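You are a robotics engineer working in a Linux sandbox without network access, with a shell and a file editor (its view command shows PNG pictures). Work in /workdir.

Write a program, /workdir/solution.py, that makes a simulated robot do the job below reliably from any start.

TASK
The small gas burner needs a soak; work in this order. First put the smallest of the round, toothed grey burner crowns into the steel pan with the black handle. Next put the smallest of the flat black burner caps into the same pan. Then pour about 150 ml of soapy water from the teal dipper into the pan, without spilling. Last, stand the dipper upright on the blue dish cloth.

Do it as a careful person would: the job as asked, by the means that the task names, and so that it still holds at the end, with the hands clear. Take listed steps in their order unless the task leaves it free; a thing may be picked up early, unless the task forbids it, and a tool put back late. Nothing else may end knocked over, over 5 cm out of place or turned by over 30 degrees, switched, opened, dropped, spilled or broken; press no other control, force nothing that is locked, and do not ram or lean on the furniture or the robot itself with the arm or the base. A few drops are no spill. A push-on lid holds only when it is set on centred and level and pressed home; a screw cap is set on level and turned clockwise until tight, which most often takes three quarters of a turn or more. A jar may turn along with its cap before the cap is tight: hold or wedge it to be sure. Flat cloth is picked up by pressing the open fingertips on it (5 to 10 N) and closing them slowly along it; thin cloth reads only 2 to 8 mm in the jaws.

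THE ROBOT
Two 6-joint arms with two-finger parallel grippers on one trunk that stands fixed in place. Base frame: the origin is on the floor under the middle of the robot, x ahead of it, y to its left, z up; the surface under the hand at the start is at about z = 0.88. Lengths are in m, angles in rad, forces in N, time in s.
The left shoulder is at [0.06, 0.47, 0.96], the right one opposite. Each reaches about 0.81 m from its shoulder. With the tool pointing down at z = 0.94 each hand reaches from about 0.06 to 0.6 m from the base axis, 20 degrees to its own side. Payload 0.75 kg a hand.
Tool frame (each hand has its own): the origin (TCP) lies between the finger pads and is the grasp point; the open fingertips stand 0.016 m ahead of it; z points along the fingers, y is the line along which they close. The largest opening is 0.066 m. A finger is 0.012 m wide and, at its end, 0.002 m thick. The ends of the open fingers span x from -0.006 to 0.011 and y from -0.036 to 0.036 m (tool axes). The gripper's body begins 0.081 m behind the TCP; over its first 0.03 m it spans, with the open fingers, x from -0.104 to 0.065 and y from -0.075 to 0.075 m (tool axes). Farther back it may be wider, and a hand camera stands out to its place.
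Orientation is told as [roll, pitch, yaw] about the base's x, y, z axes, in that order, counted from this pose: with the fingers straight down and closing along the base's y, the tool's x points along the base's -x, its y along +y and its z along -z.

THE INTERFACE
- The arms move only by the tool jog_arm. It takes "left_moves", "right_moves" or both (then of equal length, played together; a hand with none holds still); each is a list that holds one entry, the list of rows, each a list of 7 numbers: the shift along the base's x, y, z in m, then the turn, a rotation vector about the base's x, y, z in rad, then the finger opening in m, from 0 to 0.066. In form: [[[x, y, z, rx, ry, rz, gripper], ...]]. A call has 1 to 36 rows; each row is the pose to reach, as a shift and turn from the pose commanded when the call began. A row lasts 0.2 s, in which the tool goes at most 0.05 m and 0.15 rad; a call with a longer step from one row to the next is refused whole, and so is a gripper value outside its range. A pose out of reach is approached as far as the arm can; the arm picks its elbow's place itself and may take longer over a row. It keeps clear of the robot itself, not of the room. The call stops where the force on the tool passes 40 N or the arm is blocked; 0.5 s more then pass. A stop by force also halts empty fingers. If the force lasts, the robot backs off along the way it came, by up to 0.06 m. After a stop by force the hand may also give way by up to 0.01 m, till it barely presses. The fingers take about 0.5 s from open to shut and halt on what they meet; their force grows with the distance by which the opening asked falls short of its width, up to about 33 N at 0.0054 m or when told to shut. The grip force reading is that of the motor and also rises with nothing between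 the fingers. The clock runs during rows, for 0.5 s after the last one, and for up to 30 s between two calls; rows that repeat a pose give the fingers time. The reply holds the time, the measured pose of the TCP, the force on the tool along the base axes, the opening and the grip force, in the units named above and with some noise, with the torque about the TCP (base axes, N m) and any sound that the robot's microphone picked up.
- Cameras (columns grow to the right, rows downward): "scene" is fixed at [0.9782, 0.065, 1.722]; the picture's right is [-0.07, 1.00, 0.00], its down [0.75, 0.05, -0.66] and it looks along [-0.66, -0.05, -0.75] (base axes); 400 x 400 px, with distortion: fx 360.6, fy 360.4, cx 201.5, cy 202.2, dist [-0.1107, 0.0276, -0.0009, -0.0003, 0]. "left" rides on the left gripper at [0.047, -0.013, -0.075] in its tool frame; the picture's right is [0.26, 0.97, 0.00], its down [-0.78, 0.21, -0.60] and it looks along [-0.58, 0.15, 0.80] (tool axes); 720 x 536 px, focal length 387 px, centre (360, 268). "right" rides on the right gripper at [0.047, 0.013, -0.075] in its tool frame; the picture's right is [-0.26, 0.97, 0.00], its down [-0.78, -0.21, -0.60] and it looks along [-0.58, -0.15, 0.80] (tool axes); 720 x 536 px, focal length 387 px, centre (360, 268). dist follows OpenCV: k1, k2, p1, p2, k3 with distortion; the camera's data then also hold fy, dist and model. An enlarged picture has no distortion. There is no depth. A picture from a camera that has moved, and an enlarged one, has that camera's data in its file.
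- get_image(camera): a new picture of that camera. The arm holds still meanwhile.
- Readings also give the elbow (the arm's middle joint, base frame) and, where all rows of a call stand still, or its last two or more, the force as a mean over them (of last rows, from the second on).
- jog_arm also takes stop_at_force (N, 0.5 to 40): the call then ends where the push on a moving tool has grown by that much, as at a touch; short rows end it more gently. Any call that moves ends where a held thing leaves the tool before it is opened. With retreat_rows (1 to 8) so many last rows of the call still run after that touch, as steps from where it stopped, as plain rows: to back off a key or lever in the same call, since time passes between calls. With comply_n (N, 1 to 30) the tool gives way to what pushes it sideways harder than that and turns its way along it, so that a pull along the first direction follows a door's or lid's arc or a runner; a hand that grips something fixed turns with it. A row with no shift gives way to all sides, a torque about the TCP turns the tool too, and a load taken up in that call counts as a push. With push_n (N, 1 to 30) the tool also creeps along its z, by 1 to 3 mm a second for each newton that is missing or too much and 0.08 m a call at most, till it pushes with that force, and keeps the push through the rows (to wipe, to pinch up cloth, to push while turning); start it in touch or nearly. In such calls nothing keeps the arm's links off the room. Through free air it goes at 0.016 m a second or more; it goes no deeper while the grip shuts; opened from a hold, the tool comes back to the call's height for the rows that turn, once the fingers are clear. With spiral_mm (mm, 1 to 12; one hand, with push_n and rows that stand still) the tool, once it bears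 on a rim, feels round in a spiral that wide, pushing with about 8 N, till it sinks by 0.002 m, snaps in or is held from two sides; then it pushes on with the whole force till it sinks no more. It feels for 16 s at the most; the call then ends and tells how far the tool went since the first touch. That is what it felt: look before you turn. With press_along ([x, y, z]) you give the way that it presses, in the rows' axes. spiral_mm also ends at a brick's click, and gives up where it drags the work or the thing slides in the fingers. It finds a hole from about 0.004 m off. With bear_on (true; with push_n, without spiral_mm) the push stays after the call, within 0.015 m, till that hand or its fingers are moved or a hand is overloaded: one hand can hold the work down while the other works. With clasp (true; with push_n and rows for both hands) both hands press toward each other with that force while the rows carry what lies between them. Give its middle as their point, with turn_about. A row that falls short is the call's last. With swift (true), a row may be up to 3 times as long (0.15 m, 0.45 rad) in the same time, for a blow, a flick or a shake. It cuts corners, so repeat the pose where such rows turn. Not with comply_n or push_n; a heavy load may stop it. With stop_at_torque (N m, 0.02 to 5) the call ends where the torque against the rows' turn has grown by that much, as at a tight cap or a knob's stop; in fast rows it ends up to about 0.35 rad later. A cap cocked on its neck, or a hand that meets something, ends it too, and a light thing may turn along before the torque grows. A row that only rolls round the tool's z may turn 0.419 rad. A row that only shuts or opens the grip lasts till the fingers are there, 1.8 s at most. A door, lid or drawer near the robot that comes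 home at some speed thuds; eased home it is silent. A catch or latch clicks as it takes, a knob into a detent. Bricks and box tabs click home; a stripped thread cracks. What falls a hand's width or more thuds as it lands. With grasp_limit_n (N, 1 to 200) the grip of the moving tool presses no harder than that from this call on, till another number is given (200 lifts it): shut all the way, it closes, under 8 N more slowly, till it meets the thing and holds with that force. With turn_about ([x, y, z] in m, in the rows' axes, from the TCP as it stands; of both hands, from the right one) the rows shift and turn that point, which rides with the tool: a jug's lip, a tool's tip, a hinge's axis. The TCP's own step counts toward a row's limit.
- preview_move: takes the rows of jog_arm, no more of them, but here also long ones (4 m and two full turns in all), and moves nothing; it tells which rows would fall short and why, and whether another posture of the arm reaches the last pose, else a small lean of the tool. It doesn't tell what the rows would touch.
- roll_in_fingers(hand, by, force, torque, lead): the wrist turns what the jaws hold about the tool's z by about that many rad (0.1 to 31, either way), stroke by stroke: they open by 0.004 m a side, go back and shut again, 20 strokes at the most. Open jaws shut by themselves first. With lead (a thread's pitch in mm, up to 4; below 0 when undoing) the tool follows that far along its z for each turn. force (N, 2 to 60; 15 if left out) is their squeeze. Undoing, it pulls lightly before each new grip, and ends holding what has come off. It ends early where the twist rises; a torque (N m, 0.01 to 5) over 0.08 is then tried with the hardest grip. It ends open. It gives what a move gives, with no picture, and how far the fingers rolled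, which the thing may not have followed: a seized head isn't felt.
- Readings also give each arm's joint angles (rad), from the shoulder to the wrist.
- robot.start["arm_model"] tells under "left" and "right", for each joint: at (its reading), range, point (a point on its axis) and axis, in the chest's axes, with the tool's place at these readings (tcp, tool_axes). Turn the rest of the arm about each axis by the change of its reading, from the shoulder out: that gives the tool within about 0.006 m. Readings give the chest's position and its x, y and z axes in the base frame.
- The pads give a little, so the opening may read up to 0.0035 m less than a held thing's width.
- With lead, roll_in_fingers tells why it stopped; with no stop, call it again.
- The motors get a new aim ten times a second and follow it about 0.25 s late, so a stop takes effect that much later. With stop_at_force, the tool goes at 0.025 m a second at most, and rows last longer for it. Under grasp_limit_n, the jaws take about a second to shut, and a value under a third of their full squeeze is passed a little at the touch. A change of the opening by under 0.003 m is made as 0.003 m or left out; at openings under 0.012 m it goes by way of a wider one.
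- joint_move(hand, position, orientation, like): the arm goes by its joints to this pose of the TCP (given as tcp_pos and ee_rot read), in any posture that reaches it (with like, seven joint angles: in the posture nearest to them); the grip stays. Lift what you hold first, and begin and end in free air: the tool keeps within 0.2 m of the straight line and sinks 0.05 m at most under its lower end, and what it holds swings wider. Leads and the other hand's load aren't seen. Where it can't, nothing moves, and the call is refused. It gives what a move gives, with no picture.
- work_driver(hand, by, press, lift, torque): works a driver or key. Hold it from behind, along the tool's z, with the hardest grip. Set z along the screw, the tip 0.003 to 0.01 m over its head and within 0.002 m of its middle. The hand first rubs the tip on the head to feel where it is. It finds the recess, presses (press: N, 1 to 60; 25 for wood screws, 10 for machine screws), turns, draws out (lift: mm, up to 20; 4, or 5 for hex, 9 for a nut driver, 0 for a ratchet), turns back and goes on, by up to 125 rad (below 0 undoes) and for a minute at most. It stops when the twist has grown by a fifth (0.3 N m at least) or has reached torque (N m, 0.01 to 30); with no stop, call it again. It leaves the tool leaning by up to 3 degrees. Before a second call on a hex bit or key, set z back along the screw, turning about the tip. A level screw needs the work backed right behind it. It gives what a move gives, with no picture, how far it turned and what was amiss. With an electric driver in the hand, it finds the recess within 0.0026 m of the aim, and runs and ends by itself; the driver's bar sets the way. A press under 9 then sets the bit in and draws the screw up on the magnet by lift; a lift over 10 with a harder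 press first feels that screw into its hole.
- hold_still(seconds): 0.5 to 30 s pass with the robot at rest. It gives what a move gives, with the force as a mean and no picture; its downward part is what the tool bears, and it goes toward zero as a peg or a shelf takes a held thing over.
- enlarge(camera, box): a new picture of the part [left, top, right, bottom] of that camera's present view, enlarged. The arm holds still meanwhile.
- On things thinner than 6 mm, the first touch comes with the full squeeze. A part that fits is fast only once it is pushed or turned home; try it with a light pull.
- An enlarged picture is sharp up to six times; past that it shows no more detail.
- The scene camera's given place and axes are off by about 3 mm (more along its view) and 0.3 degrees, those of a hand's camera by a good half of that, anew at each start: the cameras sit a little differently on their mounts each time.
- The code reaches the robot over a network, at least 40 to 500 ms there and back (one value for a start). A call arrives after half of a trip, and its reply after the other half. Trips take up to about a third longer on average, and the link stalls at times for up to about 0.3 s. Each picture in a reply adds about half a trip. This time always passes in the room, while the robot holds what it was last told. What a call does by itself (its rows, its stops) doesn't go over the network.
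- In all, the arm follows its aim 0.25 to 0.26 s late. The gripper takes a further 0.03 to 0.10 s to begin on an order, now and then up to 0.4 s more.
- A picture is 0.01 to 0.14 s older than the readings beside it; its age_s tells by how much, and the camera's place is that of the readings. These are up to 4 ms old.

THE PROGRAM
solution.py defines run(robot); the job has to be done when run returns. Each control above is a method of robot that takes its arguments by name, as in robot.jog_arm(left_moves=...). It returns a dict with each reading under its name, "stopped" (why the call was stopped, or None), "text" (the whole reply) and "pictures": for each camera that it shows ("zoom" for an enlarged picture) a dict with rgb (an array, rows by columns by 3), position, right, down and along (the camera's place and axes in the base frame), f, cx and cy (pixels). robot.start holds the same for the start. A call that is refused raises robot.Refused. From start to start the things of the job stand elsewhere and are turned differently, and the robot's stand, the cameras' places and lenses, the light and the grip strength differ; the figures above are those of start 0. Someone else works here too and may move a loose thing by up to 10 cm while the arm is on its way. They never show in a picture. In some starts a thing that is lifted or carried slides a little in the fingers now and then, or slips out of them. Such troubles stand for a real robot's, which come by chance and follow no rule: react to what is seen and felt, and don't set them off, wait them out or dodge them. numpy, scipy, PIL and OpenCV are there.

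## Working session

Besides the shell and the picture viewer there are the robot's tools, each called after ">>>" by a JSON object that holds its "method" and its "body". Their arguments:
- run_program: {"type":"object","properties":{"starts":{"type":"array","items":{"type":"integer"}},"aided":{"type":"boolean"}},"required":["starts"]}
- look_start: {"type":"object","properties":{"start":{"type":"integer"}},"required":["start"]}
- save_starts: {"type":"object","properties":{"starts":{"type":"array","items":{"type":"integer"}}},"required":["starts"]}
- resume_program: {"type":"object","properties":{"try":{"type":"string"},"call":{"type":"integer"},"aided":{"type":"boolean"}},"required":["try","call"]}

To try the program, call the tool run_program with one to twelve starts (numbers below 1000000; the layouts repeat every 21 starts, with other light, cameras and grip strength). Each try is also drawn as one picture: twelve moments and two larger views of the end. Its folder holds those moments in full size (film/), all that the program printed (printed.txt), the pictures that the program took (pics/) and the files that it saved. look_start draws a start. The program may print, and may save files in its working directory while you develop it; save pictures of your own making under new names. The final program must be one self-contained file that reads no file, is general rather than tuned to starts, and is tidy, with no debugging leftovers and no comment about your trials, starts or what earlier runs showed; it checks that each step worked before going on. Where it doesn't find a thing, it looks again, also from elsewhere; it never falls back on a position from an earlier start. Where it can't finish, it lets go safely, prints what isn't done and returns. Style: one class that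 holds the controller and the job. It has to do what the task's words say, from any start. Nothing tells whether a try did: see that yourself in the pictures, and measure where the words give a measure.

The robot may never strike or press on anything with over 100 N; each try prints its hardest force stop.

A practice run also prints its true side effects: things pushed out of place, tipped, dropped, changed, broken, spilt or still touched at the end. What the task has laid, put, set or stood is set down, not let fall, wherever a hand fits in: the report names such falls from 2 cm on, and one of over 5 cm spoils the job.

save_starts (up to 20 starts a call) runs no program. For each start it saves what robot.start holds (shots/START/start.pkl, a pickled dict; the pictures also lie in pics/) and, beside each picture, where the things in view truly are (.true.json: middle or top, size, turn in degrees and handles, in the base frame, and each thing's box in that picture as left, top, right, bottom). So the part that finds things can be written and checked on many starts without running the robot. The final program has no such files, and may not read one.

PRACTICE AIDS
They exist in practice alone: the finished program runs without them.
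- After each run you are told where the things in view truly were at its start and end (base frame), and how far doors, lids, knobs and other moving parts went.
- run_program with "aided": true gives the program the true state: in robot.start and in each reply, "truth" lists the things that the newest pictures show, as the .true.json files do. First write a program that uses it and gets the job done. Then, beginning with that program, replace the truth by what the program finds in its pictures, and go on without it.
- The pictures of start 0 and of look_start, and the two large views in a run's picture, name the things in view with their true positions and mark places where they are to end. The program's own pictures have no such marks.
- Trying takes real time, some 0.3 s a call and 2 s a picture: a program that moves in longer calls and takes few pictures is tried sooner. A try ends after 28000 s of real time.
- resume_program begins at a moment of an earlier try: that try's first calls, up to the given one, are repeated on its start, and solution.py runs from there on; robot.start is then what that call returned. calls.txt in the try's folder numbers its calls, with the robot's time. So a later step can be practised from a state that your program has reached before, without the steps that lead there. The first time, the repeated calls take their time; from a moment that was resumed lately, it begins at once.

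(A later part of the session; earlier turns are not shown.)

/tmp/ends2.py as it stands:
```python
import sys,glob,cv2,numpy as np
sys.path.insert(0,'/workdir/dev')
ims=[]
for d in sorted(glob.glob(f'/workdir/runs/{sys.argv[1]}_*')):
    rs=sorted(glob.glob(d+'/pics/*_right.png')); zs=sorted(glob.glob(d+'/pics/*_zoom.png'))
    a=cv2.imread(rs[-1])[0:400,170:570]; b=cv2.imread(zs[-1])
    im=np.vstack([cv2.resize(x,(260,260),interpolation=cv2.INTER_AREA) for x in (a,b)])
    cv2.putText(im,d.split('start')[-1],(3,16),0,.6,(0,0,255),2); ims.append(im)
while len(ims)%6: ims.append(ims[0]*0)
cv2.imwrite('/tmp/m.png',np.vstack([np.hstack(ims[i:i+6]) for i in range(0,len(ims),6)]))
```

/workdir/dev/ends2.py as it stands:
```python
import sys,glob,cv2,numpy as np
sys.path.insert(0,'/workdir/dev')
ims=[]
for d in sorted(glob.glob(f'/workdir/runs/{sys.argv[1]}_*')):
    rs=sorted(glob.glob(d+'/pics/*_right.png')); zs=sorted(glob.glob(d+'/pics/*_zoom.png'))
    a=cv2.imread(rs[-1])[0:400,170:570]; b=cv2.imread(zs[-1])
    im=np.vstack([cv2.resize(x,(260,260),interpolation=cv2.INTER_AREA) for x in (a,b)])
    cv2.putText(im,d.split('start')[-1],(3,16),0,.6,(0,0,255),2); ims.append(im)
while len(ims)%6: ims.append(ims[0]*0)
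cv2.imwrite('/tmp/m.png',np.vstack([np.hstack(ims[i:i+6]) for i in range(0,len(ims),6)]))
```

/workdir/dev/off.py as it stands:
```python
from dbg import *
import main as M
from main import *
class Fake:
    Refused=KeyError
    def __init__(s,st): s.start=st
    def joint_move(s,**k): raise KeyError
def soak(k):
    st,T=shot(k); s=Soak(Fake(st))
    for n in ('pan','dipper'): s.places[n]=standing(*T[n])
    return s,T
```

>>> {"method": "run_program", "body": {"starts": [224,225,226,227,228,229,230,231,232,233,234,235]}}

```text
start 224: the program ran to its end; ended at 510 s after 267 calls; force stops 0; side effects: none; picture: runs/050_start224/film.png
truly, at the start (base frame, m): small burner crown middle [0.266, -0.103, 0.89], turned 168.0 degrees; milk pan middle [0.515, -0.063, 0.929], turned 0.0 degrees; small burner cap middle [0.414, -0.257, 0.882], turned -132.0 degrees; water dipper middle [0.346, 0.332, 0.925], turned 77.0 degrees; dish cloth middle [0.628, 0.113, 0.881], its own corners [[0.521, 0.21, 0.881], [0.529, 0.013, 0.881], [0.728, 0.02, 0.881], [0.72, 0.217, 0.881]], 100% lying open
truly, at the end (base frame, m): small burner crown middle [0.448, -0.056, 0.897], turned -66.0 degrees; milk pan middle [0.515, -0.063, 0.929], turned 0.0 degrees; water dipper middle [0.579, 0.155, 0.926], turned 149.0 degrees; dish cloth middle [0.628, 0.114, 0.881], its own corners [[0.522, 0.209, 0.881], [0.531, 0.013, 0.881], [0.728, 0.02, 0.881], [0.72, 0.218, 0.881]], 100% lying open; wok burner ring middle [0.615, -0.528, 0.883], turned -90.0 degrees
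truly, parts that move: top drawer slides from 0 (shut) to 475 (open) mm: 0 at the start, 0 to 0 on the way, 0 at the end
Trying again: the dipper slid in the hand.
Done; about 138 ml were poured.

start 225: the program ran to its end; ended at 401 s after 193 calls; force stops 0; side effects: none; picture: runs/050_start225/film.png
truly, at the start (base frame, m): small burner crown middle [0.31, -0.102, 0.89], turned -139.0 degrees; milk pan middle [0.515, 0.036, 0.929], turned 0.0 degrees; small burner cap middle [0.396, -0.192, 0.882], turned 18.0 degrees; water dipper middle [0.361, 0.264, 0.925], turned 174.0 degrees; dish cloth middle [0.628, 0.213, 0.881], its own corners [[0.521, 0.309, 0.881], [0.529, 0.113, 0.881], [0.728, 0.12, 0.881], [0.72, 0.317, 0.881]], 100% lying open
truly, at the end (base frame, m): milk pan middle [0.515, 0.036, 0.929], turned 1.0 degrees; water dipper middle [0.577, 0.254, 0.926], turned 148.0 degrees; dish cloth middle [0.628, 0.212, 0.881], its own corners [[0.524, 0.309, 0.881], [0.529, 0.112, 0.881], [0.727, 0.118, 0.881], [0.72, 0.314, 0.881]], 100% lying open; wok burner ring middle [0.615, -0.428, 0.883], turned -90.0 degrees
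truly, parts that move: top drawer slides from 0 (shut) to 475 (open) mm: 0 at the start, 0 to 0 on the way, 0 at the end
Trying again: the crown is not where it was.
Done; about 139 ml were poured.

start 226: the program ran to its end; ended at 417 s after 193 calls; force stops 0; side effects: none; picture: runs/050_start226/film.png
truly, at the start (base frame, m): small burner crown middle [0.453, -0.209, 0.89], turned -130.0 degrees; milk pan middle [0.362, 0.016, 0.929], turned 170.0 degrees; small burner cap middle [0.369, -0.238, 0.882], turned -103.0 degrees; water dipper middle [0.352, 0.355, 0.925], turned 74.0 degrees; dish cloth middle [0.628, 0.163, 0.881], its own corners [[0.521, 0.259, 0.881], [0.529, 0.063, 0.881], [0.728, 0.07, 0.881], [0.72, 0.267, 0.881]], 100% lying open
truly, at the end (base frame, m): small burner crown middle [0.439, 0.001, 0.897], turned 92.0 degrees; milk pan middle [0.362, 0.015, 0.929], turned 171.0 degrees; water dipper middle [0.577, 0.198, 0.926], turned 152.0 degrees; dish cloth middle [0.628, 0.163, 0.881], its own corners [[0.521, 0.259, 0.881], [0.53, 0.062, 0.881], [0.729, 0.07, 0.881], [0.72, 0.267, 0.881]], 100% lying open; wok burner ring middle [0.615, -0.478, 0.883], turned -90.0 degrees
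truly, parts that move: top drawer slides from 0 (shut) to 475 (open) mm: 0 at the start, 0 to 0 on the way, 0 at the end
Done; about 136 ml were poured.

start 227: the program ran to its end; ended at 359 s after 181 calls; force stops 0; side effects: none; picture: runs/050_start227/film.png
truly, at the start (base frame, m): small burner crown middle [0.388, -0.215, 0.89], turned -24.0 degrees; milk pan middle [0.515, -0.063, 0.929], turned 0.0 degrees; small burner cap middle [0.373, -0.299, 0.882], turned -135.0 degrees; water dipper middle [0.365, 0.203, 0.925], turned -68.0 degrees; dish cloth middle [0.628, 0.113, 0.881], its own corners [[0.521, 0.21, 0.881], [0.529, 0.013, 0.881], [0.728, 0.02, 0.881], [0.72, 0.217, 0.881]], 100% lying open; washing up bowl middle [0.685, 0.505, 0.955], turned 0.0 degrees
truly, at the end (base frame, m): small burner crown middle [0.441, -0.062, 0.897], turned -62.0 degrees; milk pan middle [0.515, -0.063, 0.929], turned 0.0 degrees; water dipper middle [0.581, 0.153, 0.926], turned 149.0 degrees; dish cloth middle [0.628, 0.113, 0.881], its own corners [[0.523, 0.21, 0.881], [0.529, 0.013, 0.881], [0.728, 0.019, 0.881], [0.72, 0.217, 0.881]], 100% lying open; wok burner ring middle [0.615, -0.528, 0.883], turned -90.0 degrees
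truly, parts that move: top drawer slides from 0 (shut) to 475 (open) mm: 0 at the start, 0 to 0 on the way, 0 at the end
Done; about 159 ml were poured.

start 228: the program ran to its end; ended at 349 s after 180 calls; force stops 0; side effects: none; picture: runs/050_start228/film.png
truly, at the start (base frame, m): small burner crown middle [0.363, -0.237, 0.89], turned 178.0 degrees; milk pan middle [0.515, -0.014, 0.929], turned 0.0 degrees; small burner cap middle [0.439, -0.207, 0.882], turned 169.0 degrees; water dipper middle [0.335, 0.309, 0.925], turned 54.0 degrees; dish cloth middle [0.628, 0.163, 0.881], its own corners [[0.521, 0.259, 0.881], [0.529, 0.063, 0.881], [0.728, 0.07, 0.881], [0.72, 0.267, 0.881]], 100% lying open
truly, at the end (base frame, m): milk pan middle [0.514, -0.013, 0.929], turned 4.0 degrees; water dipper middle [0.576, 0.192, 0.926], turned 164.0 degrees; dish cloth middle [0.637, 0.168, 0.881], its own corners [[0.515, 0.242, 0.881], [0.561, 0.051, 0.881], [0.754, 0.097, 0.881], [0.706, 0.288, 0.881]], 100% lying open; top drawer middle [0.467, 0.425, 0.756], slid to 0.0 (shut 0.0, open 0.475); wok burner ring middle [0.615, -0.478, 0.883], turned -90.0 degrees
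truly, parts that move: top drawer slides from 0 (shut) to 475 (open) mm: 0 at the start, 0 to 0 on the way, 0 at the end
Done; about 140 ml were poured.

start 229: the program ran to its end; ended at 406 s after 199 calls; force stops 0; side effects: none; picture: runs/050_start229/film.png
truly, at the start (base frame, m): small burner crown middle [0.375, -0.166, 0.89], turned -5.0 degrees; milk pan middle [0.515, -0.013, 0.929], turned 0.0 degrees; small burner cap middle [0.491, -0.159, 0.882], turned 55.0 degrees; water dipper middle [0.341, 0.243, 0.925], turned -105.0 degrees; dish cloth middle [0.628, 0.163, 0.881], its own corners [[0.521, 0.26, 0.881], [0.529, 0.063, 0.881], [0.728, 0.07, 0.881], [0.72, 0.267, 0.881]], 100% lying open
truly, at the end (base frame, m): small burner crown middle [0.438, -0.008, 0.897], turned -88.0 degrees; milk pan middle [0.514, -0.014, 0.929], turned 0.0 degrees; water dipper middle [0.578, 0.204, 0.926], turned 150.0 degrees; dish cloth middle [0.628, 0.163, 0.881], its own corners [[0.521, 0.259, 0.881], [0.53, 0.063, 0.881], [0.728, 0.07, 0.881], [0.72, 0.267, 0.881]], 100% lying open; wok burner ring middle [0.615, -0.478, 0.883], turned -90.0 degrees
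truly, parts that move: top drawer slides from 0 (shut) to 475 (open) mm: 0 at the start, 0 to 0 on the way, 0 at the end; cleaning cupboard door turns from 0 (shut) to 108 (open) degrees: 0 at the start, 0 to 0 on the way, 0 at the end
Done; about 162 ml were poured.

start 230: the program ran to its end; ended at 401 s after 206 calls; force stops 0; side effects: none; picture: runs/050_start230/film.png
truly, at the start (base frame, m): small burner crown middle [0.426, -0.32, 0.89], turned 123.0 degrees; milk pan middle [0.482, -0.081, 0.929], turned 3.0 degrees; small burner cap middle [0.403, -0.22, 0.882], turned -134.0 degrees; water dipper middle [0.427, 0.167, 0.925], turned -93.0 degrees; dish cloth middle [0.628, 0.113, 0.881], its own corners [[0.521, 0.21, 0.881], [0.529, 0.013, 0.881], [0.728, 0.02, 0.881], [0.72, 0.217, 0.881]], 100% lying open; washing up bowl middle [0.685, 0.505, 0.955], turned 0.0 degrees
truly, at the end (base frame, m): small burner crown middle [0.407, -0.079, 0.897], turned -12.0 degrees; milk pan middle [0.482, -0.081, 0.929], turned 3.0 degrees; water dipper middle [0.579, 0.152, 0.926], turned 148.0 degrees; dish cloth middle [0.628, 0.112, 0.881], its own corners [[0.523, 0.209, 0.881], [0.529, 0.013, 0.881], [0.728, 0.019, 0.881], [0.72, 0.216, 0.881]], 100% lying open; wok burner ring middle [0.615, -0.528, 0.883], turned -90.0 degrees
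Trying again: the fingers missed the cap.
Done; about 143 ml were poured.

start 231: the program ran to its end; ended at 422 s after 189 calls; force stops 0; side effects: none; picture: runs/050_start231/film.png
truly, at the start (base frame, m): small burner crown middle [0.314, -0.317, 0.89], turned 63.0 degrees; milk pan middle [0.342, -0.009, 0.929], turned -171.0 degrees; small burner cap middle [0.344, -0.175, 0.882], turned -70.0 degrees; water dipper middle [0.38, 0.265, 0.925], turned 96.0 degrees; dish cloth middle [0.628, 0.113, 0.881], its own corners [[0.521, 0.209, 0.881], [0.529, 0.013, 0.881], [0.728, 0.02, 0.881], [0.72, 0.217, 0.881]], 100% lying open; washing up bowl middle [0.685, 0.505, 0.955], turned 0.0 degrees
truly, at the end (base frame, m): small burner crown middle [0.419, 0.001, 0.897], turned -157.0 degrees; milk pan middle [0.342, -0.009, 0.929], turned -171.0 degrees; water dipper middle [0.576, 0.15, 0.926], turned 150.0 degrees; dish cloth middle [0.628, 0.112, 0.881], its own corners [[0.522, 0.208, 0.881], [0.53, 0.011, 0.881], [0.729, 0.019, 0.881], [0.72, 0.216, 0.881]], 100% lying open; wok burner ring middle [0.615, -0.528, 0.883], turned -90.0 degrees
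truly, parts that move: top drawer slides from 0 (shut) to 475 (open) mm: 0 at the start, 0 to 0 on the way, 0 at the end
Trying again: the crown is not where it was.
Done; about 138 ml were poured.

start 232: the program ran to its end; ended at 360 s after 190 calls; force stops 0; side effects: none; picture: runs/050_start232/film.png
truly, at the start (base frame, m): small burner crown middle [0.343, -0.26, 0.89], turned -119.0 degrees; milk pan middle [0.515, -0.064, 0.929], turned 0.0 degrees; small burner cap middle [0.465, -0.196, 0.882], turned 151.0 degrees; water dipper middle [0.33, 0.219, 0.925], turned -104.0 degrees; dish cloth middle [0.628, 0.113, 0.881], its own corners [[0.521, 0.209, 0.881], [0.529, 0.013, 0.881], [0.728, 0.02, 0.881], [0.72, 0.217, 0.881]], 100% lying open; washing up bowl middle [0.685, 0.505, 0.955], turned 0.0 degrees
truly, at the end (base frame, m): small burner crown middle [0.448, -0.066, 0.897], turned 122.0 degrees; milk pan middle [0.52, -0.065, 0.929], turned 1.0 degrees; water dipper middle [0.574, 0.149, 0.926], turned 153.0 degrees; dish cloth middle [0.629, 0.114, 0.881], its own corners [[0.522, 0.209, 0.881], [0.533, 0.012, 0.881], [0.73, 0.022, 0.881], [0.72, 0.219, 0.881]], 100% lying open; wok burner ring middle [0.615, -0.528, 0.883], turned -90.0 degrees
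truly, parts that move: top drawer slides from 0 (shut) to 475 (open) mm: 0 at the start, 0 to 0 on the way, 0 at the end
Done; about 161 ml were poured.

start 233: the program ran to its end; ended at 369 s after 190 calls; force stops 0; side effects: spilled 12 ml or g; cap small was dropped, not set down; something was spilt; small burner cap was let fall 8 cm into its place; picture: runs/050_start233/film.png
truly, at the start (base frame, m): small burner crown middle [0.28, -0.223, 0.89], turned -93.0 degrees; milk pan middle [0.515, -0.064, 0.929], turned 0.0 degrees; small burner cap middle [0.443, -0.236, 0.882], turned 179.0 degrees; water dipper middle [0.322, 0.261, 0.925], turned 97.0 degrees; dish cloth middle [0.628, 0.113, 0.881], its own corners [[0.521, 0.209, 0.881], [0.529, 0.013, 0.881], [0.728, 0.02, 0.881], [0.72, 0.217, 0.881]], 100% lying open
truly, at the end (base frame, m): small burner crown middle [0.422, -0.03, 0.895], turned 105.0 degrees; milk pan middle [0.515, -0.063, 0.929], turned 0.0 degrees; water dipper middle [0.574, 0.152, 0.926], turned 152.0 degrees; dish cloth middle [0.628, 0.113, 0.881], its own corners [[0.521, 0.209, 0.881], [0.529, 0.012, 0.881], [0.728, 0.02, 0.881], [0.72, 0.217, 0.881]], 100% lying open; wok burner ring middle [0.615, -0.528, 0.883], turned -90.0 degrees
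truly, parts that move: top drawer slides from 0 (shut) to 475 (open) mm: 0 at the start, 0 to 0 on the way, 0 at the end
Trying again: the cap is not where it was.
Trying again: the cap slipped out of the hand.
Done; about 145 ml were poured.

start 234: the program ran to its end; ended at 251 s after 103 calls; force stops 0; side effects: none; picture: runs/050_start234/film.png
truly, at the start (base frame, m): small burner crown middle [0.26, -0.129, 0.89], turned -133.0 degrees; milk pan middle [0.515, -0.064, 0.929], turned 0.0 degrees; small burner cap middle [0.392, -0.267, 0.882], turned -164.0 degrees; water dipper middle [0.322, 0.182, 0.925], turned -99.0 degrees; dish cloth middle [0.628, 0.113, 0.881], its own corners [[0.521, 0.209, 0.881], [0.529, 0.013, 0.881], [0.728, 0.02, 0.881], [0.72, 0.217, 0.881]], 100% lying open
truly, at the end (base frame, m): small burner crown middle [0.26, -0.129, 0.89], turned -133.0 degrees; milk pan middle [0.515, -0.064, 0.929], turned 0.0 degrees; small burner cap middle [0.392, -0.267, 0.882], turned -164.0 degrees; water dipper middle [0.322, 0.182, 0.925], turned -99.0 degrees; dish cloth middle [0.628, 0.113, 0.881], its own corners [[0.521, 0.209, 0.881], [0.529, 0.013, 0.881], [0.728, 0.02, 0.881], [0.72, 0.217, 0.881]], 100% lying open; wok burner ring middle [0.615, -0.528, 0.883], turned -90.0 degrees; top drawer middle [0.467, 0.375, 0.756], slid to 0.0 (shut 0.0, open 0.475)
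truly, parts that move: top drawer slides from 0 (shut) to 475 (open) mm: 0 at the start, 0 to 0 on the way, 0 at the end
Trying again: the hand cannot get at the crown.
Trying again: the crown is not where it was.
Trying again: the hand cannot get at the crown.
Trying again: the hand cannot get at the crown.
Trying again: the hand cannot get at the crown.
Trying again: the hand cannot get at the crown.
Trying again: the hand cannot get at the crown.
Trying again: the crown is not where it was.
Trying again: the hand cannot get at the crown.
Gave up, as the hand cannot get at the crown; 0 ml were poured. Not done: put the crown into the pan, put the cap into the pan, pour the water, stand the dipper on the cloth.

start 235: the program ran to its end; ended at 360 s after 181 calls; force stops 0; side effects: none; picture: runs/050_start235/film.png
truly, at the start (base frame, m): small burner crown middle [0.473, -0.207, 0.89], turned -62.0 degrees; milk pan middle [0.353, -0.044, 0.929], turned -170.0 degrees; small burner cap middle [0.4, -0.295, 0.882], turned 19.0 degrees; water dipper middle [0.362, 0.16, 0.925], turned -177.0 degrees; dish cloth middle [0.628, 0.113, 0.881], its own corners [[0.521, 0.209, 0.881], [0.529, 0.013, 0.881], [0.728, 0.02, 0.881], [0.72, 0.217, 0.881]], 100% lying open; washing up bowl middle [0.685, 0.505, 0.955], turned 0.0 degrees; top drawer middle [0.467, 0.375, 0.756], slid to 0.0 (shut 0.0, open 0.475)
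truly, at the end (base frame, m): small burner crown middle [0.431, -0.028, 0.897], turned -160.0 degrees; milk pan middle [0.352, -0.045, 0.929], turned -170.0 degrees; water dipper middle [0.586, 0.146, 0.926], turned 150.0 degrees; dish cloth middle [0.629, 0.112, 0.881], its own corners [[0.523, 0.208, 0.881], [0.531, 0.011, 0.881], [0.73, 0.019, 0.881], [0.721, 0.216, 0.881]], 100% lying open; top drawer middle [0.467, 0.375, 0.756], slid to 0.0 (shut 0.0, open 0.475); wok burner ring middle [0.615, -0.528, 0.883], turned -90.0 degrees
truly, parts that move: top drawer slides from 0 (shut) to 475 (open) mm: 0 at the start, 0 to 0 on the way, 0 at the end; cleaning cupboard door turns from 0 (shut) to 108 (open) degrees: 0 at the start, 0 to 0 on the way, 0 at the end; second drawer slides from 0 (shut) to 475 (open) mm: 0 at the start, 0 to 0 on the way, 0 at the end
Done; about 148 ml were poured.
```

```bash
cd /workdir/dev; python ends2.py 050; ls ../runs/050_start234/pics | head -80; cat pics.py | head -30
```

```text
000_left.json
000_left.png
000_right.json
000_right.png
000_scene.json
000_scene.png
006_scene.json
006_scene.png
007_zoom.json
007_zoom.png
008_zoom.json
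008_zoom.png
009_zoom.json
009_zoom.png
010_zoom.json
010_zoom.png
011_scene.json
011_scene.png
012_zoom.json
012_zoom.png
013_scene.json
013_scene.png
014_zoom.json
014_zoom.png
015_scene.json
015_scene.png
016_zoom.json
016_zoom.png
017_zoom.json
017_zoom.png
018_scene.json
018_scene.png
020_right.json
020_right.png
023_right.json
023_right.png
028_right.json
028_right.png
031_right.json
031_right.png
033_zoom.json
033_zoom.png
034_zoom.json
034_zoom.png
037_right.json
037_right.png
041_zoom.json
041_zoom.png
042_zoom.json
042_zoom.png
043_scene.json
043_scene.png
044_zoom.json
044_zoom.png
047_right.json
047_right.png
053_right.json
053_right.png
059_zoom.json
059_zoom.png
060_zoom.json
060_zoom.png
063_right.json
063_right.png
067_zoom.json
067_zoom.png
068_zoom.json
068_zoom.png
071_right.json
071_right.png
075_zoom.json
075_zoom.png
076_zoom.json
076_zoom.png
077_scene.json
077_scene.png
078_zoom.json
078_zoom.png
079_zoom.json
079_zoom.png
# pics.py run n,n,n : saved pictures of a try
from off import *
import sys,glob
r=sys.argv[1]; ims=[]
for n in map(int,sys.argv[2].split(',')):
    f=glob.glob(f'/workdir/runs/{r}/pics/{n:03d}_*.png')[0]; im=cv2.imread(f)[...,::-1]; im=cv2.resize(im,(330,330*im.shape[0]//im.shape[1]),interpolation=cv2.INTER_AREA).copy(); label(im,n); ims.append(im)
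tile(ims,min(4,len(ims)))
```

View /workdir/runs/050_start234/film.png

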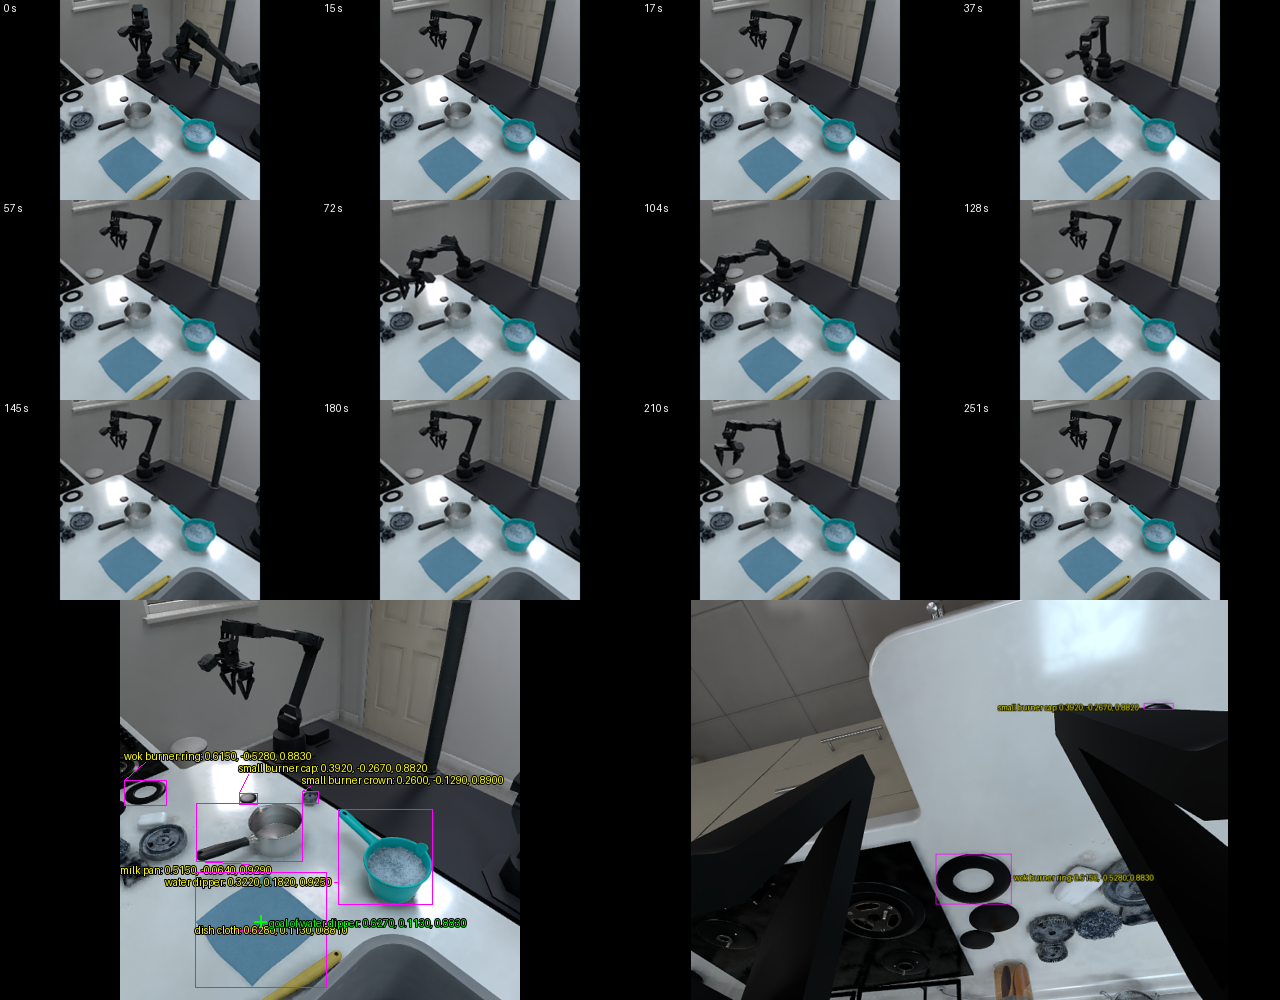

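View /tmp/m.png

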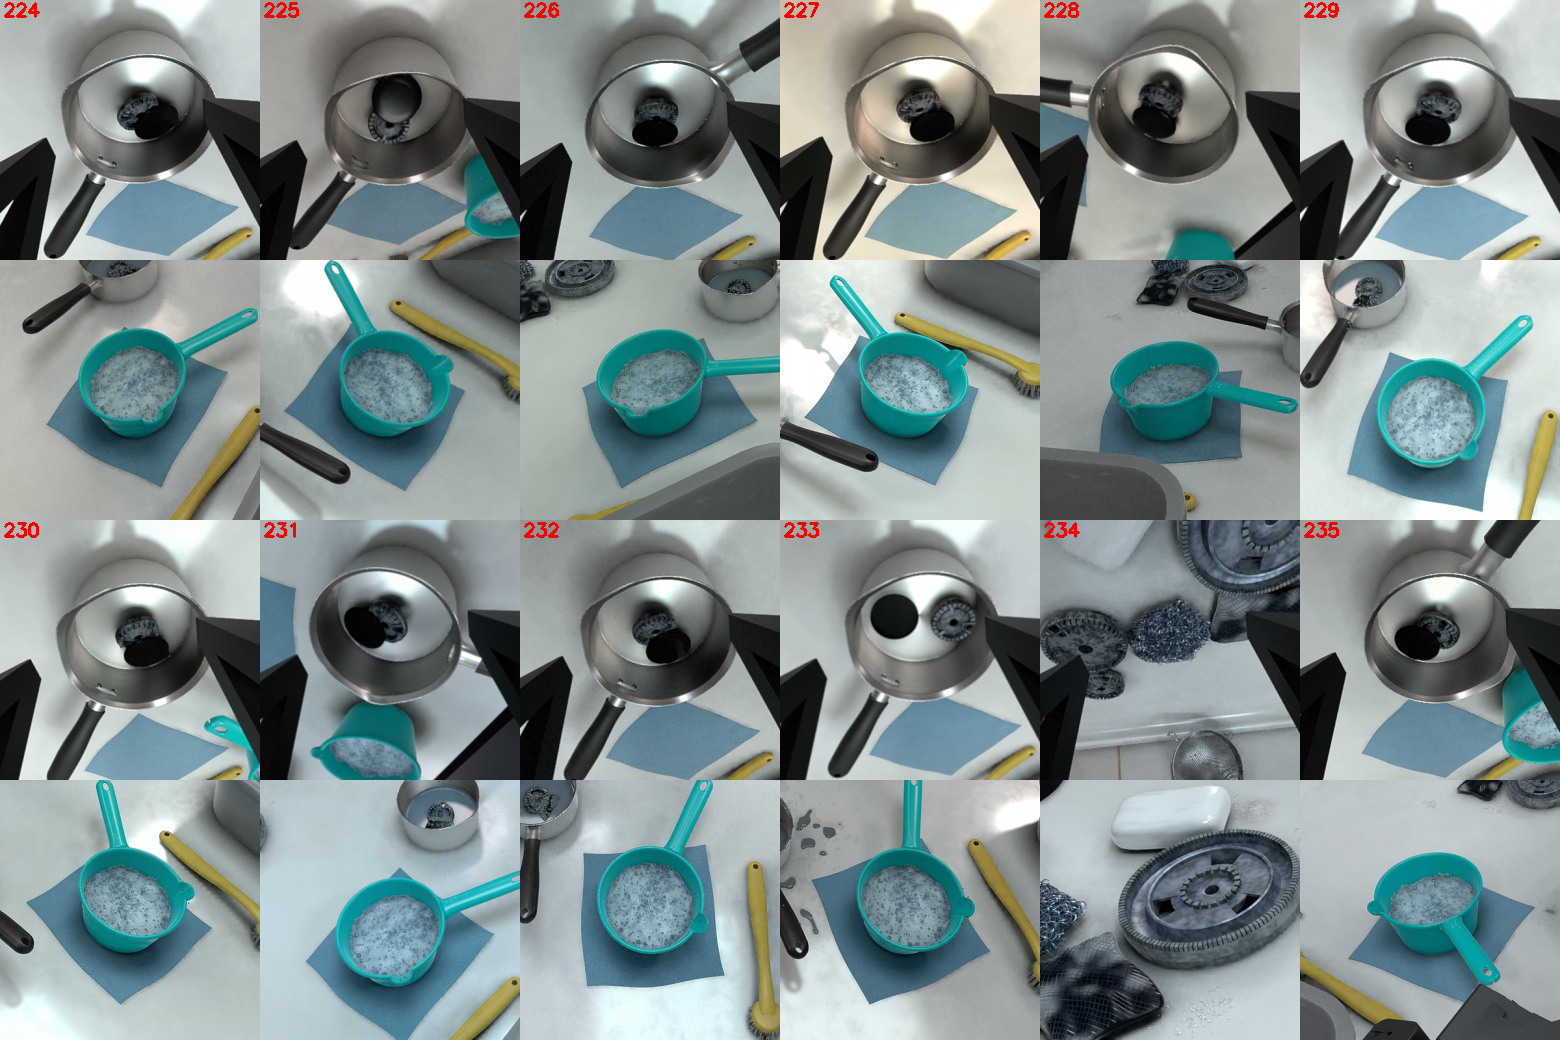

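```bash
cd /workdir/dev; python pics.py 050_start234 15,16,17,34,37,43,44,47,53,60,77,78; cp /tmp/m.png /tmp/a.png; cat off.py; ls; cat harness.py
```

```text
from dbg import *
import main as M
from main import *
class Fake:
    Refused=KeyError
    def __init__(s,st): s.start=st
    def joint_move(s,**k): raise KeyError
def soak(k):
    st,T=shot(k); s=Soak(Fake(st))
    for n in ('pan','dipper'): s.places[n]=standing(*T[n])
    return s,T
base.py
caphold.py
chk_scene.py
creep.py
crop.py
dbg.py
ed.py
ends.py
ends2.py
exp1.py
exp2.py
exp3.py
exp4.py
exp5.py
exp6.py
exp7.py
exp8.py
exp_parts.py
exp_pour.py
fix1.py
fix10.py
fix11.py
fix12.py
fix13.py
fix14.py
fix15.py
fix16.py
fix17.py
fix18.py
fix19.py
fix2.py
fix20.py
fix21.py
fix22.py
fix23.py
fix24.py
fix25.py
fix26.py
fix27.py
fix28.py
fix3.py
fix4.py
fix5.py
fix6.py
fix7.py
fix8.py
fix9.py
geo.py
gshow.py
harness.py
inpan.py
jumps.py
kin.py
main.py
main_036.py
main_045.py
main_047.py
main_regrip.py
main_v1.py
main_v2.py
main_v3.py
main_v4.py
main_v5.py
main_v6.py
main_v7.py
main_v8.py
mont.py
off.py
p_head.py
panset.py
pics.py
raw.py
shape.py
show.py
sim.py
slide.py
stub.py
t1.py
t10.py
t11.py
t12.py
t13.py
t14.py
t15.py
t16.py
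t17.py
t18.py
t19.py
t2.py
t20.py
t21.py
t22.py
t23.py
t24.py
t25.py
t26.py
t27.py
t28.py
t29.py
t3.py
t30.py
t31.py
t32.py
t33.py
t34.py
t4.py
t40.py
t41.py
t42.py
t43.py
t44.py
t45.py
t5.py
t50.py
t51.py
t52.py
t53.py
t54.py
t55.py
t56.py
t57.py
t58.py
t6.py
t60.py
t61.py
t62.py
t63.py
t64.py
t65.py
t66.py
t67.py
t68.py
t69.py
t7.py
t8.py
t9.py
tr.sh


# ======== debug harness (practice only) ========
import pickle, time, traceback, functools
np.set_printoptions(precision=4, suppress=True, linewidth=200)
def lean_of(frame): return np.arccos(np.clip(abs(frame[2, 2]), 0, 1))
LOG=[]; TRUTH={}; OUT=[]
def say(*a): OUT.append(' '.join(str(x) for x in a))
def true_place(name):
    key={'pan':'milk pan','dipper':'water dipper','cap':'small burner cap','crown':'small burner crown','cloth':'dish cloth'}[name]
    t=TRUTH.get(key)
    if t is None: return np.full(3,np.nan)
    if name in('pan','dipper'):
        p=np.array(t['handles'][0])-{'pan':.16,'dipper':.135}[name]*heading(np.radians(t['yaw'])); p[2]=t['foot_top_z'][0]; return p
    return np.r_[t['centre'][:2],t.get('foot_top_z',[.88])[0]]
class Spy:
    def __init__(s,r):
        s.r=r; s.start=r.start; s.Refused=r.Refused; s.t=0; s.add('start',{},r.start)
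    def add(s,n,k,o):
        for t in o.get('truth',[]): TRUTH[t['name']]=t
        s.t=o.get('time_s',s.t)
        o=dict(o); o['pictures']={c:{**p,'rgb':None,'jpg':cv2.imencode('.png' if c=='zoom' else '.jpg',p['rgb'],[cv2.IMWRITE_JPEG_QUALITY,95])[1]} for c,p in o.get('pictures',{}).items()}
        LOG.append((n,k,o))
        x=[l for l in o.get('text','').split('\n') if not l.startswith(('left_','right_','time','chest','taken')) and 'joints allow' not in l and 'times;' not in l and l]
        if n!='start' and (x or o.get('stopped')): say('   >>',len(LOG)-1,o.get('stopped'),x)
    def __getattr__(s,n):
        def f(**k):
            o=getattr(s.r,n)(**k); s.add(n,k,o); return o
        return f
def brief(x):
    if isinstance(x,Record): return getattr(x,'name','view')
    if isinstance(x,np.ndarray) and x.shape==(4,4): return f'<{origin(x)} y{np.degrees(yaw_of(x)):.0f} l{np.degrees(lean_of(x)):.1f}>'
    if isinstance(x,np.ndarray): return str(x) if x.size<8 else '[..]'
    if isinstance(x,float): return f'{x:.4g}'
    if callable(x) or isinstance(x,(list,tuple)): return '.'
    return str(x)
DEPTH=[0]; STATE=[]
def trace(name,extra=None):
    if not hasattr(Soak,name): return
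    f=getattr(Soak,name)
    @functools.wraps(f)
    def g(s,*a,**k):
        DEPTH[0]+=1; n0=len(LOG); c=time.process_time()
        try: r=f(s,*a,**k)
        except RuntimeError as e:
            say(' '*(DEPTH[0]-1)+f'[{n0}-{len(LOG)-1} t{s.robot.t:.0f}] {name}({", ".join(map(brief,a))}) !! {e}'); raise
        finally: DEPTH[0]-=1
        say(' '*DEPTH[0]+f'[{n0}-{len(LOG)-1} t{s.robot.t:.0f} c{time.process_time()-c:.1f}] {name}({", ".join(map(brief,a))}) -> {brief(r)}',extra(s,r,*a) if extra else '')
        return r
    setattr(Soak,name,g)
def err(s,kind):
    return f'err {((origin(s.places[kind.name])-true_place(kind.name))*1000).round(1)} yaw {np.degrees(yaw_of(s.places[kind.name])):.1f}' if kind.name in s.places else ''
def moved(s,r,arm,frame,*a):
    t=s.tool(arm); return f'miss {((origin(t)-origin(frame))*1000).round(1)} {np.degrees(turn_vector(t[:3,:3]@frame[:3,:3].T)).round(1)} F {LOG[-1][2].get(arm.name+"_force")} m {margin(arm,arm.angles):.2f}'
trace('move',moved); trace('travel',moved)
trace('grip',lambda s,r,arm,*a:f'gap {arm.gap} F {LOG[-1][2].get(arm.name+"_force")} z {s.tool(arm)[2,3]:.4f}')
trace('look_for',lambda s,r,k,*a:err(s,k))
trace('sight',lambda s,r,arm,k,*a:err(s,k)+f' dq {np.degrees(arm.offsets).round(1)} T {(arm.shift*1000).round(1)} m {(arm.mount_shift*1000).round(1)}')
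trace('lies_in_pan',lambda s,r,k:err(s,k)+f' true rel {((true_place(k.name)-true_place("pan"))*1000).round(1)} tilt {TRUTH.get("small burner "+k.name,{}).get("tilt")} pan {true_place("pan")}')
def held(s,*a):
    t=TRUTH.get('water dipper',{}); d=s.dipper(); H=apply(d,np.array([[.135,0,.082]]))[0]
    if 'handles' not in t: return f'D {brief(d)} gap {s.left.gap}'
    return f"D {brief(d)} tiltxy {np.degrees(np.arcsin(d[2,:2])).round(1)} true tilt {t.get('tilt')} yaw {t.get('yaw')} foot {t.get('foot_top_z')} low {apply(d,DIPPER_BODY)[:,2].min():.4f} dH {((H-t['handles'][0])*1000).round(1)} gap {s.left.gap}"
for n in ['watch_dipper','carry','bring']: trace(n,held)
for n in ['plan_pinch','plan_setting','pick','set_in_pan','take_dipper','pour','stand_dipper','set_down','plan_pour','plan_standing','find','survey','put_in_pan','hover']: trace(n)
trace('see_cloth',lambda s,r,*a:f'{s.cloth} true {true_place("cloth")}'); trace('find_cloth'); trace('look_into_pan'); trace('stands_on_cloth')
trace('tip',lambda s,*a:f'tipped {np.degrees(s.tipped):.2f}')
trace('gauge',lambda s,r,*a:f'poured {(s.full or r)-r:.0f} held_back {r-water_below(s.tipped,DIPPER_LIP):.0f}')
trace('range_scene',lambda s,r:f'{s.scene_shift}')
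JOGS=[]
_jog=Soak.jog
def jog(s,arm,path):
    b=(arm.angles.copy(),arm.asked.copy(),arm.slack.copy()); r=_jog(s,arm,path)
    JOGS.append((len(LOG)-1,arm.name,getattr(arm.holding,'name',None),*b,np.array(path),arm.angles.copy(),arm.asked.copy(),arm.slack.copy())); return r
Soak.jog=jog
_fit=fit
def fit(view,kind,frame,*a):
    r=_fit(view,kind,frame,*a)
    say(' '*DEPTH[0]+f' . fit {kind.name} pic {len(LOG)-1} {brief(r[0])} share {r[1]:.2f}')
    STATE.append((len(LOG)-1,kind.name,view.frame.copy(),frame,r[0],r[1]))
    return r
def run(robot):
    spy=Spy(robot); s=None
    try:
        s=Soak(spy); (experiment if 'experiment' in globals() else Soak.run)(s)
    except Exception: say(traceback.format_exc()); print(traceback.format_exc()[-300:])
    finally:
        if s is not None and 'pan' in s.places and 'experiment' not in globals(): s.zoom(origin(s.places['pan'])+UP*.03,.09); STATE.append((len(LOG)-1,'end',s.scene_shift,s.places))
        open('trace.txt','w').write('\n'.join(OUT)+'\n')
        pickle.dump(LOG,open('log.pkl','wb')); pickle.dump(STATE,open('fits.pkl','wb')); pickle.dump(JOGS,open('jogs.pkl','wb'))
trace('check_place'); trace('put_back'); trace('draw_back')
trace('low_way',lambda s,r,*a:f'low {r[1]} of {len(r[0])}')
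def followed(s,r,arm,path,*a):
    t=s.tool(arm); e=true_tool(arm,path[-1])[0]
    return f'at {origin(t)} miss {((origin(t)-origin(e))*1000).round(1)} q3 {arm.angles[2]:.2f} gap {arm.gap}'

_follow=Soak.follow
def follow(s,arm,path,*a):
    n0=len(LOG); r=_follow(s,arm,path,*a)
    if arm is s.right and arm.holding: say(' '*DEPTH[0]+f'[{n0}-{len(LOG)-1} t{s.robot.t:.0f}] follow',followed(s,r,arm,path))
    return r
Soak.follow=follow
```

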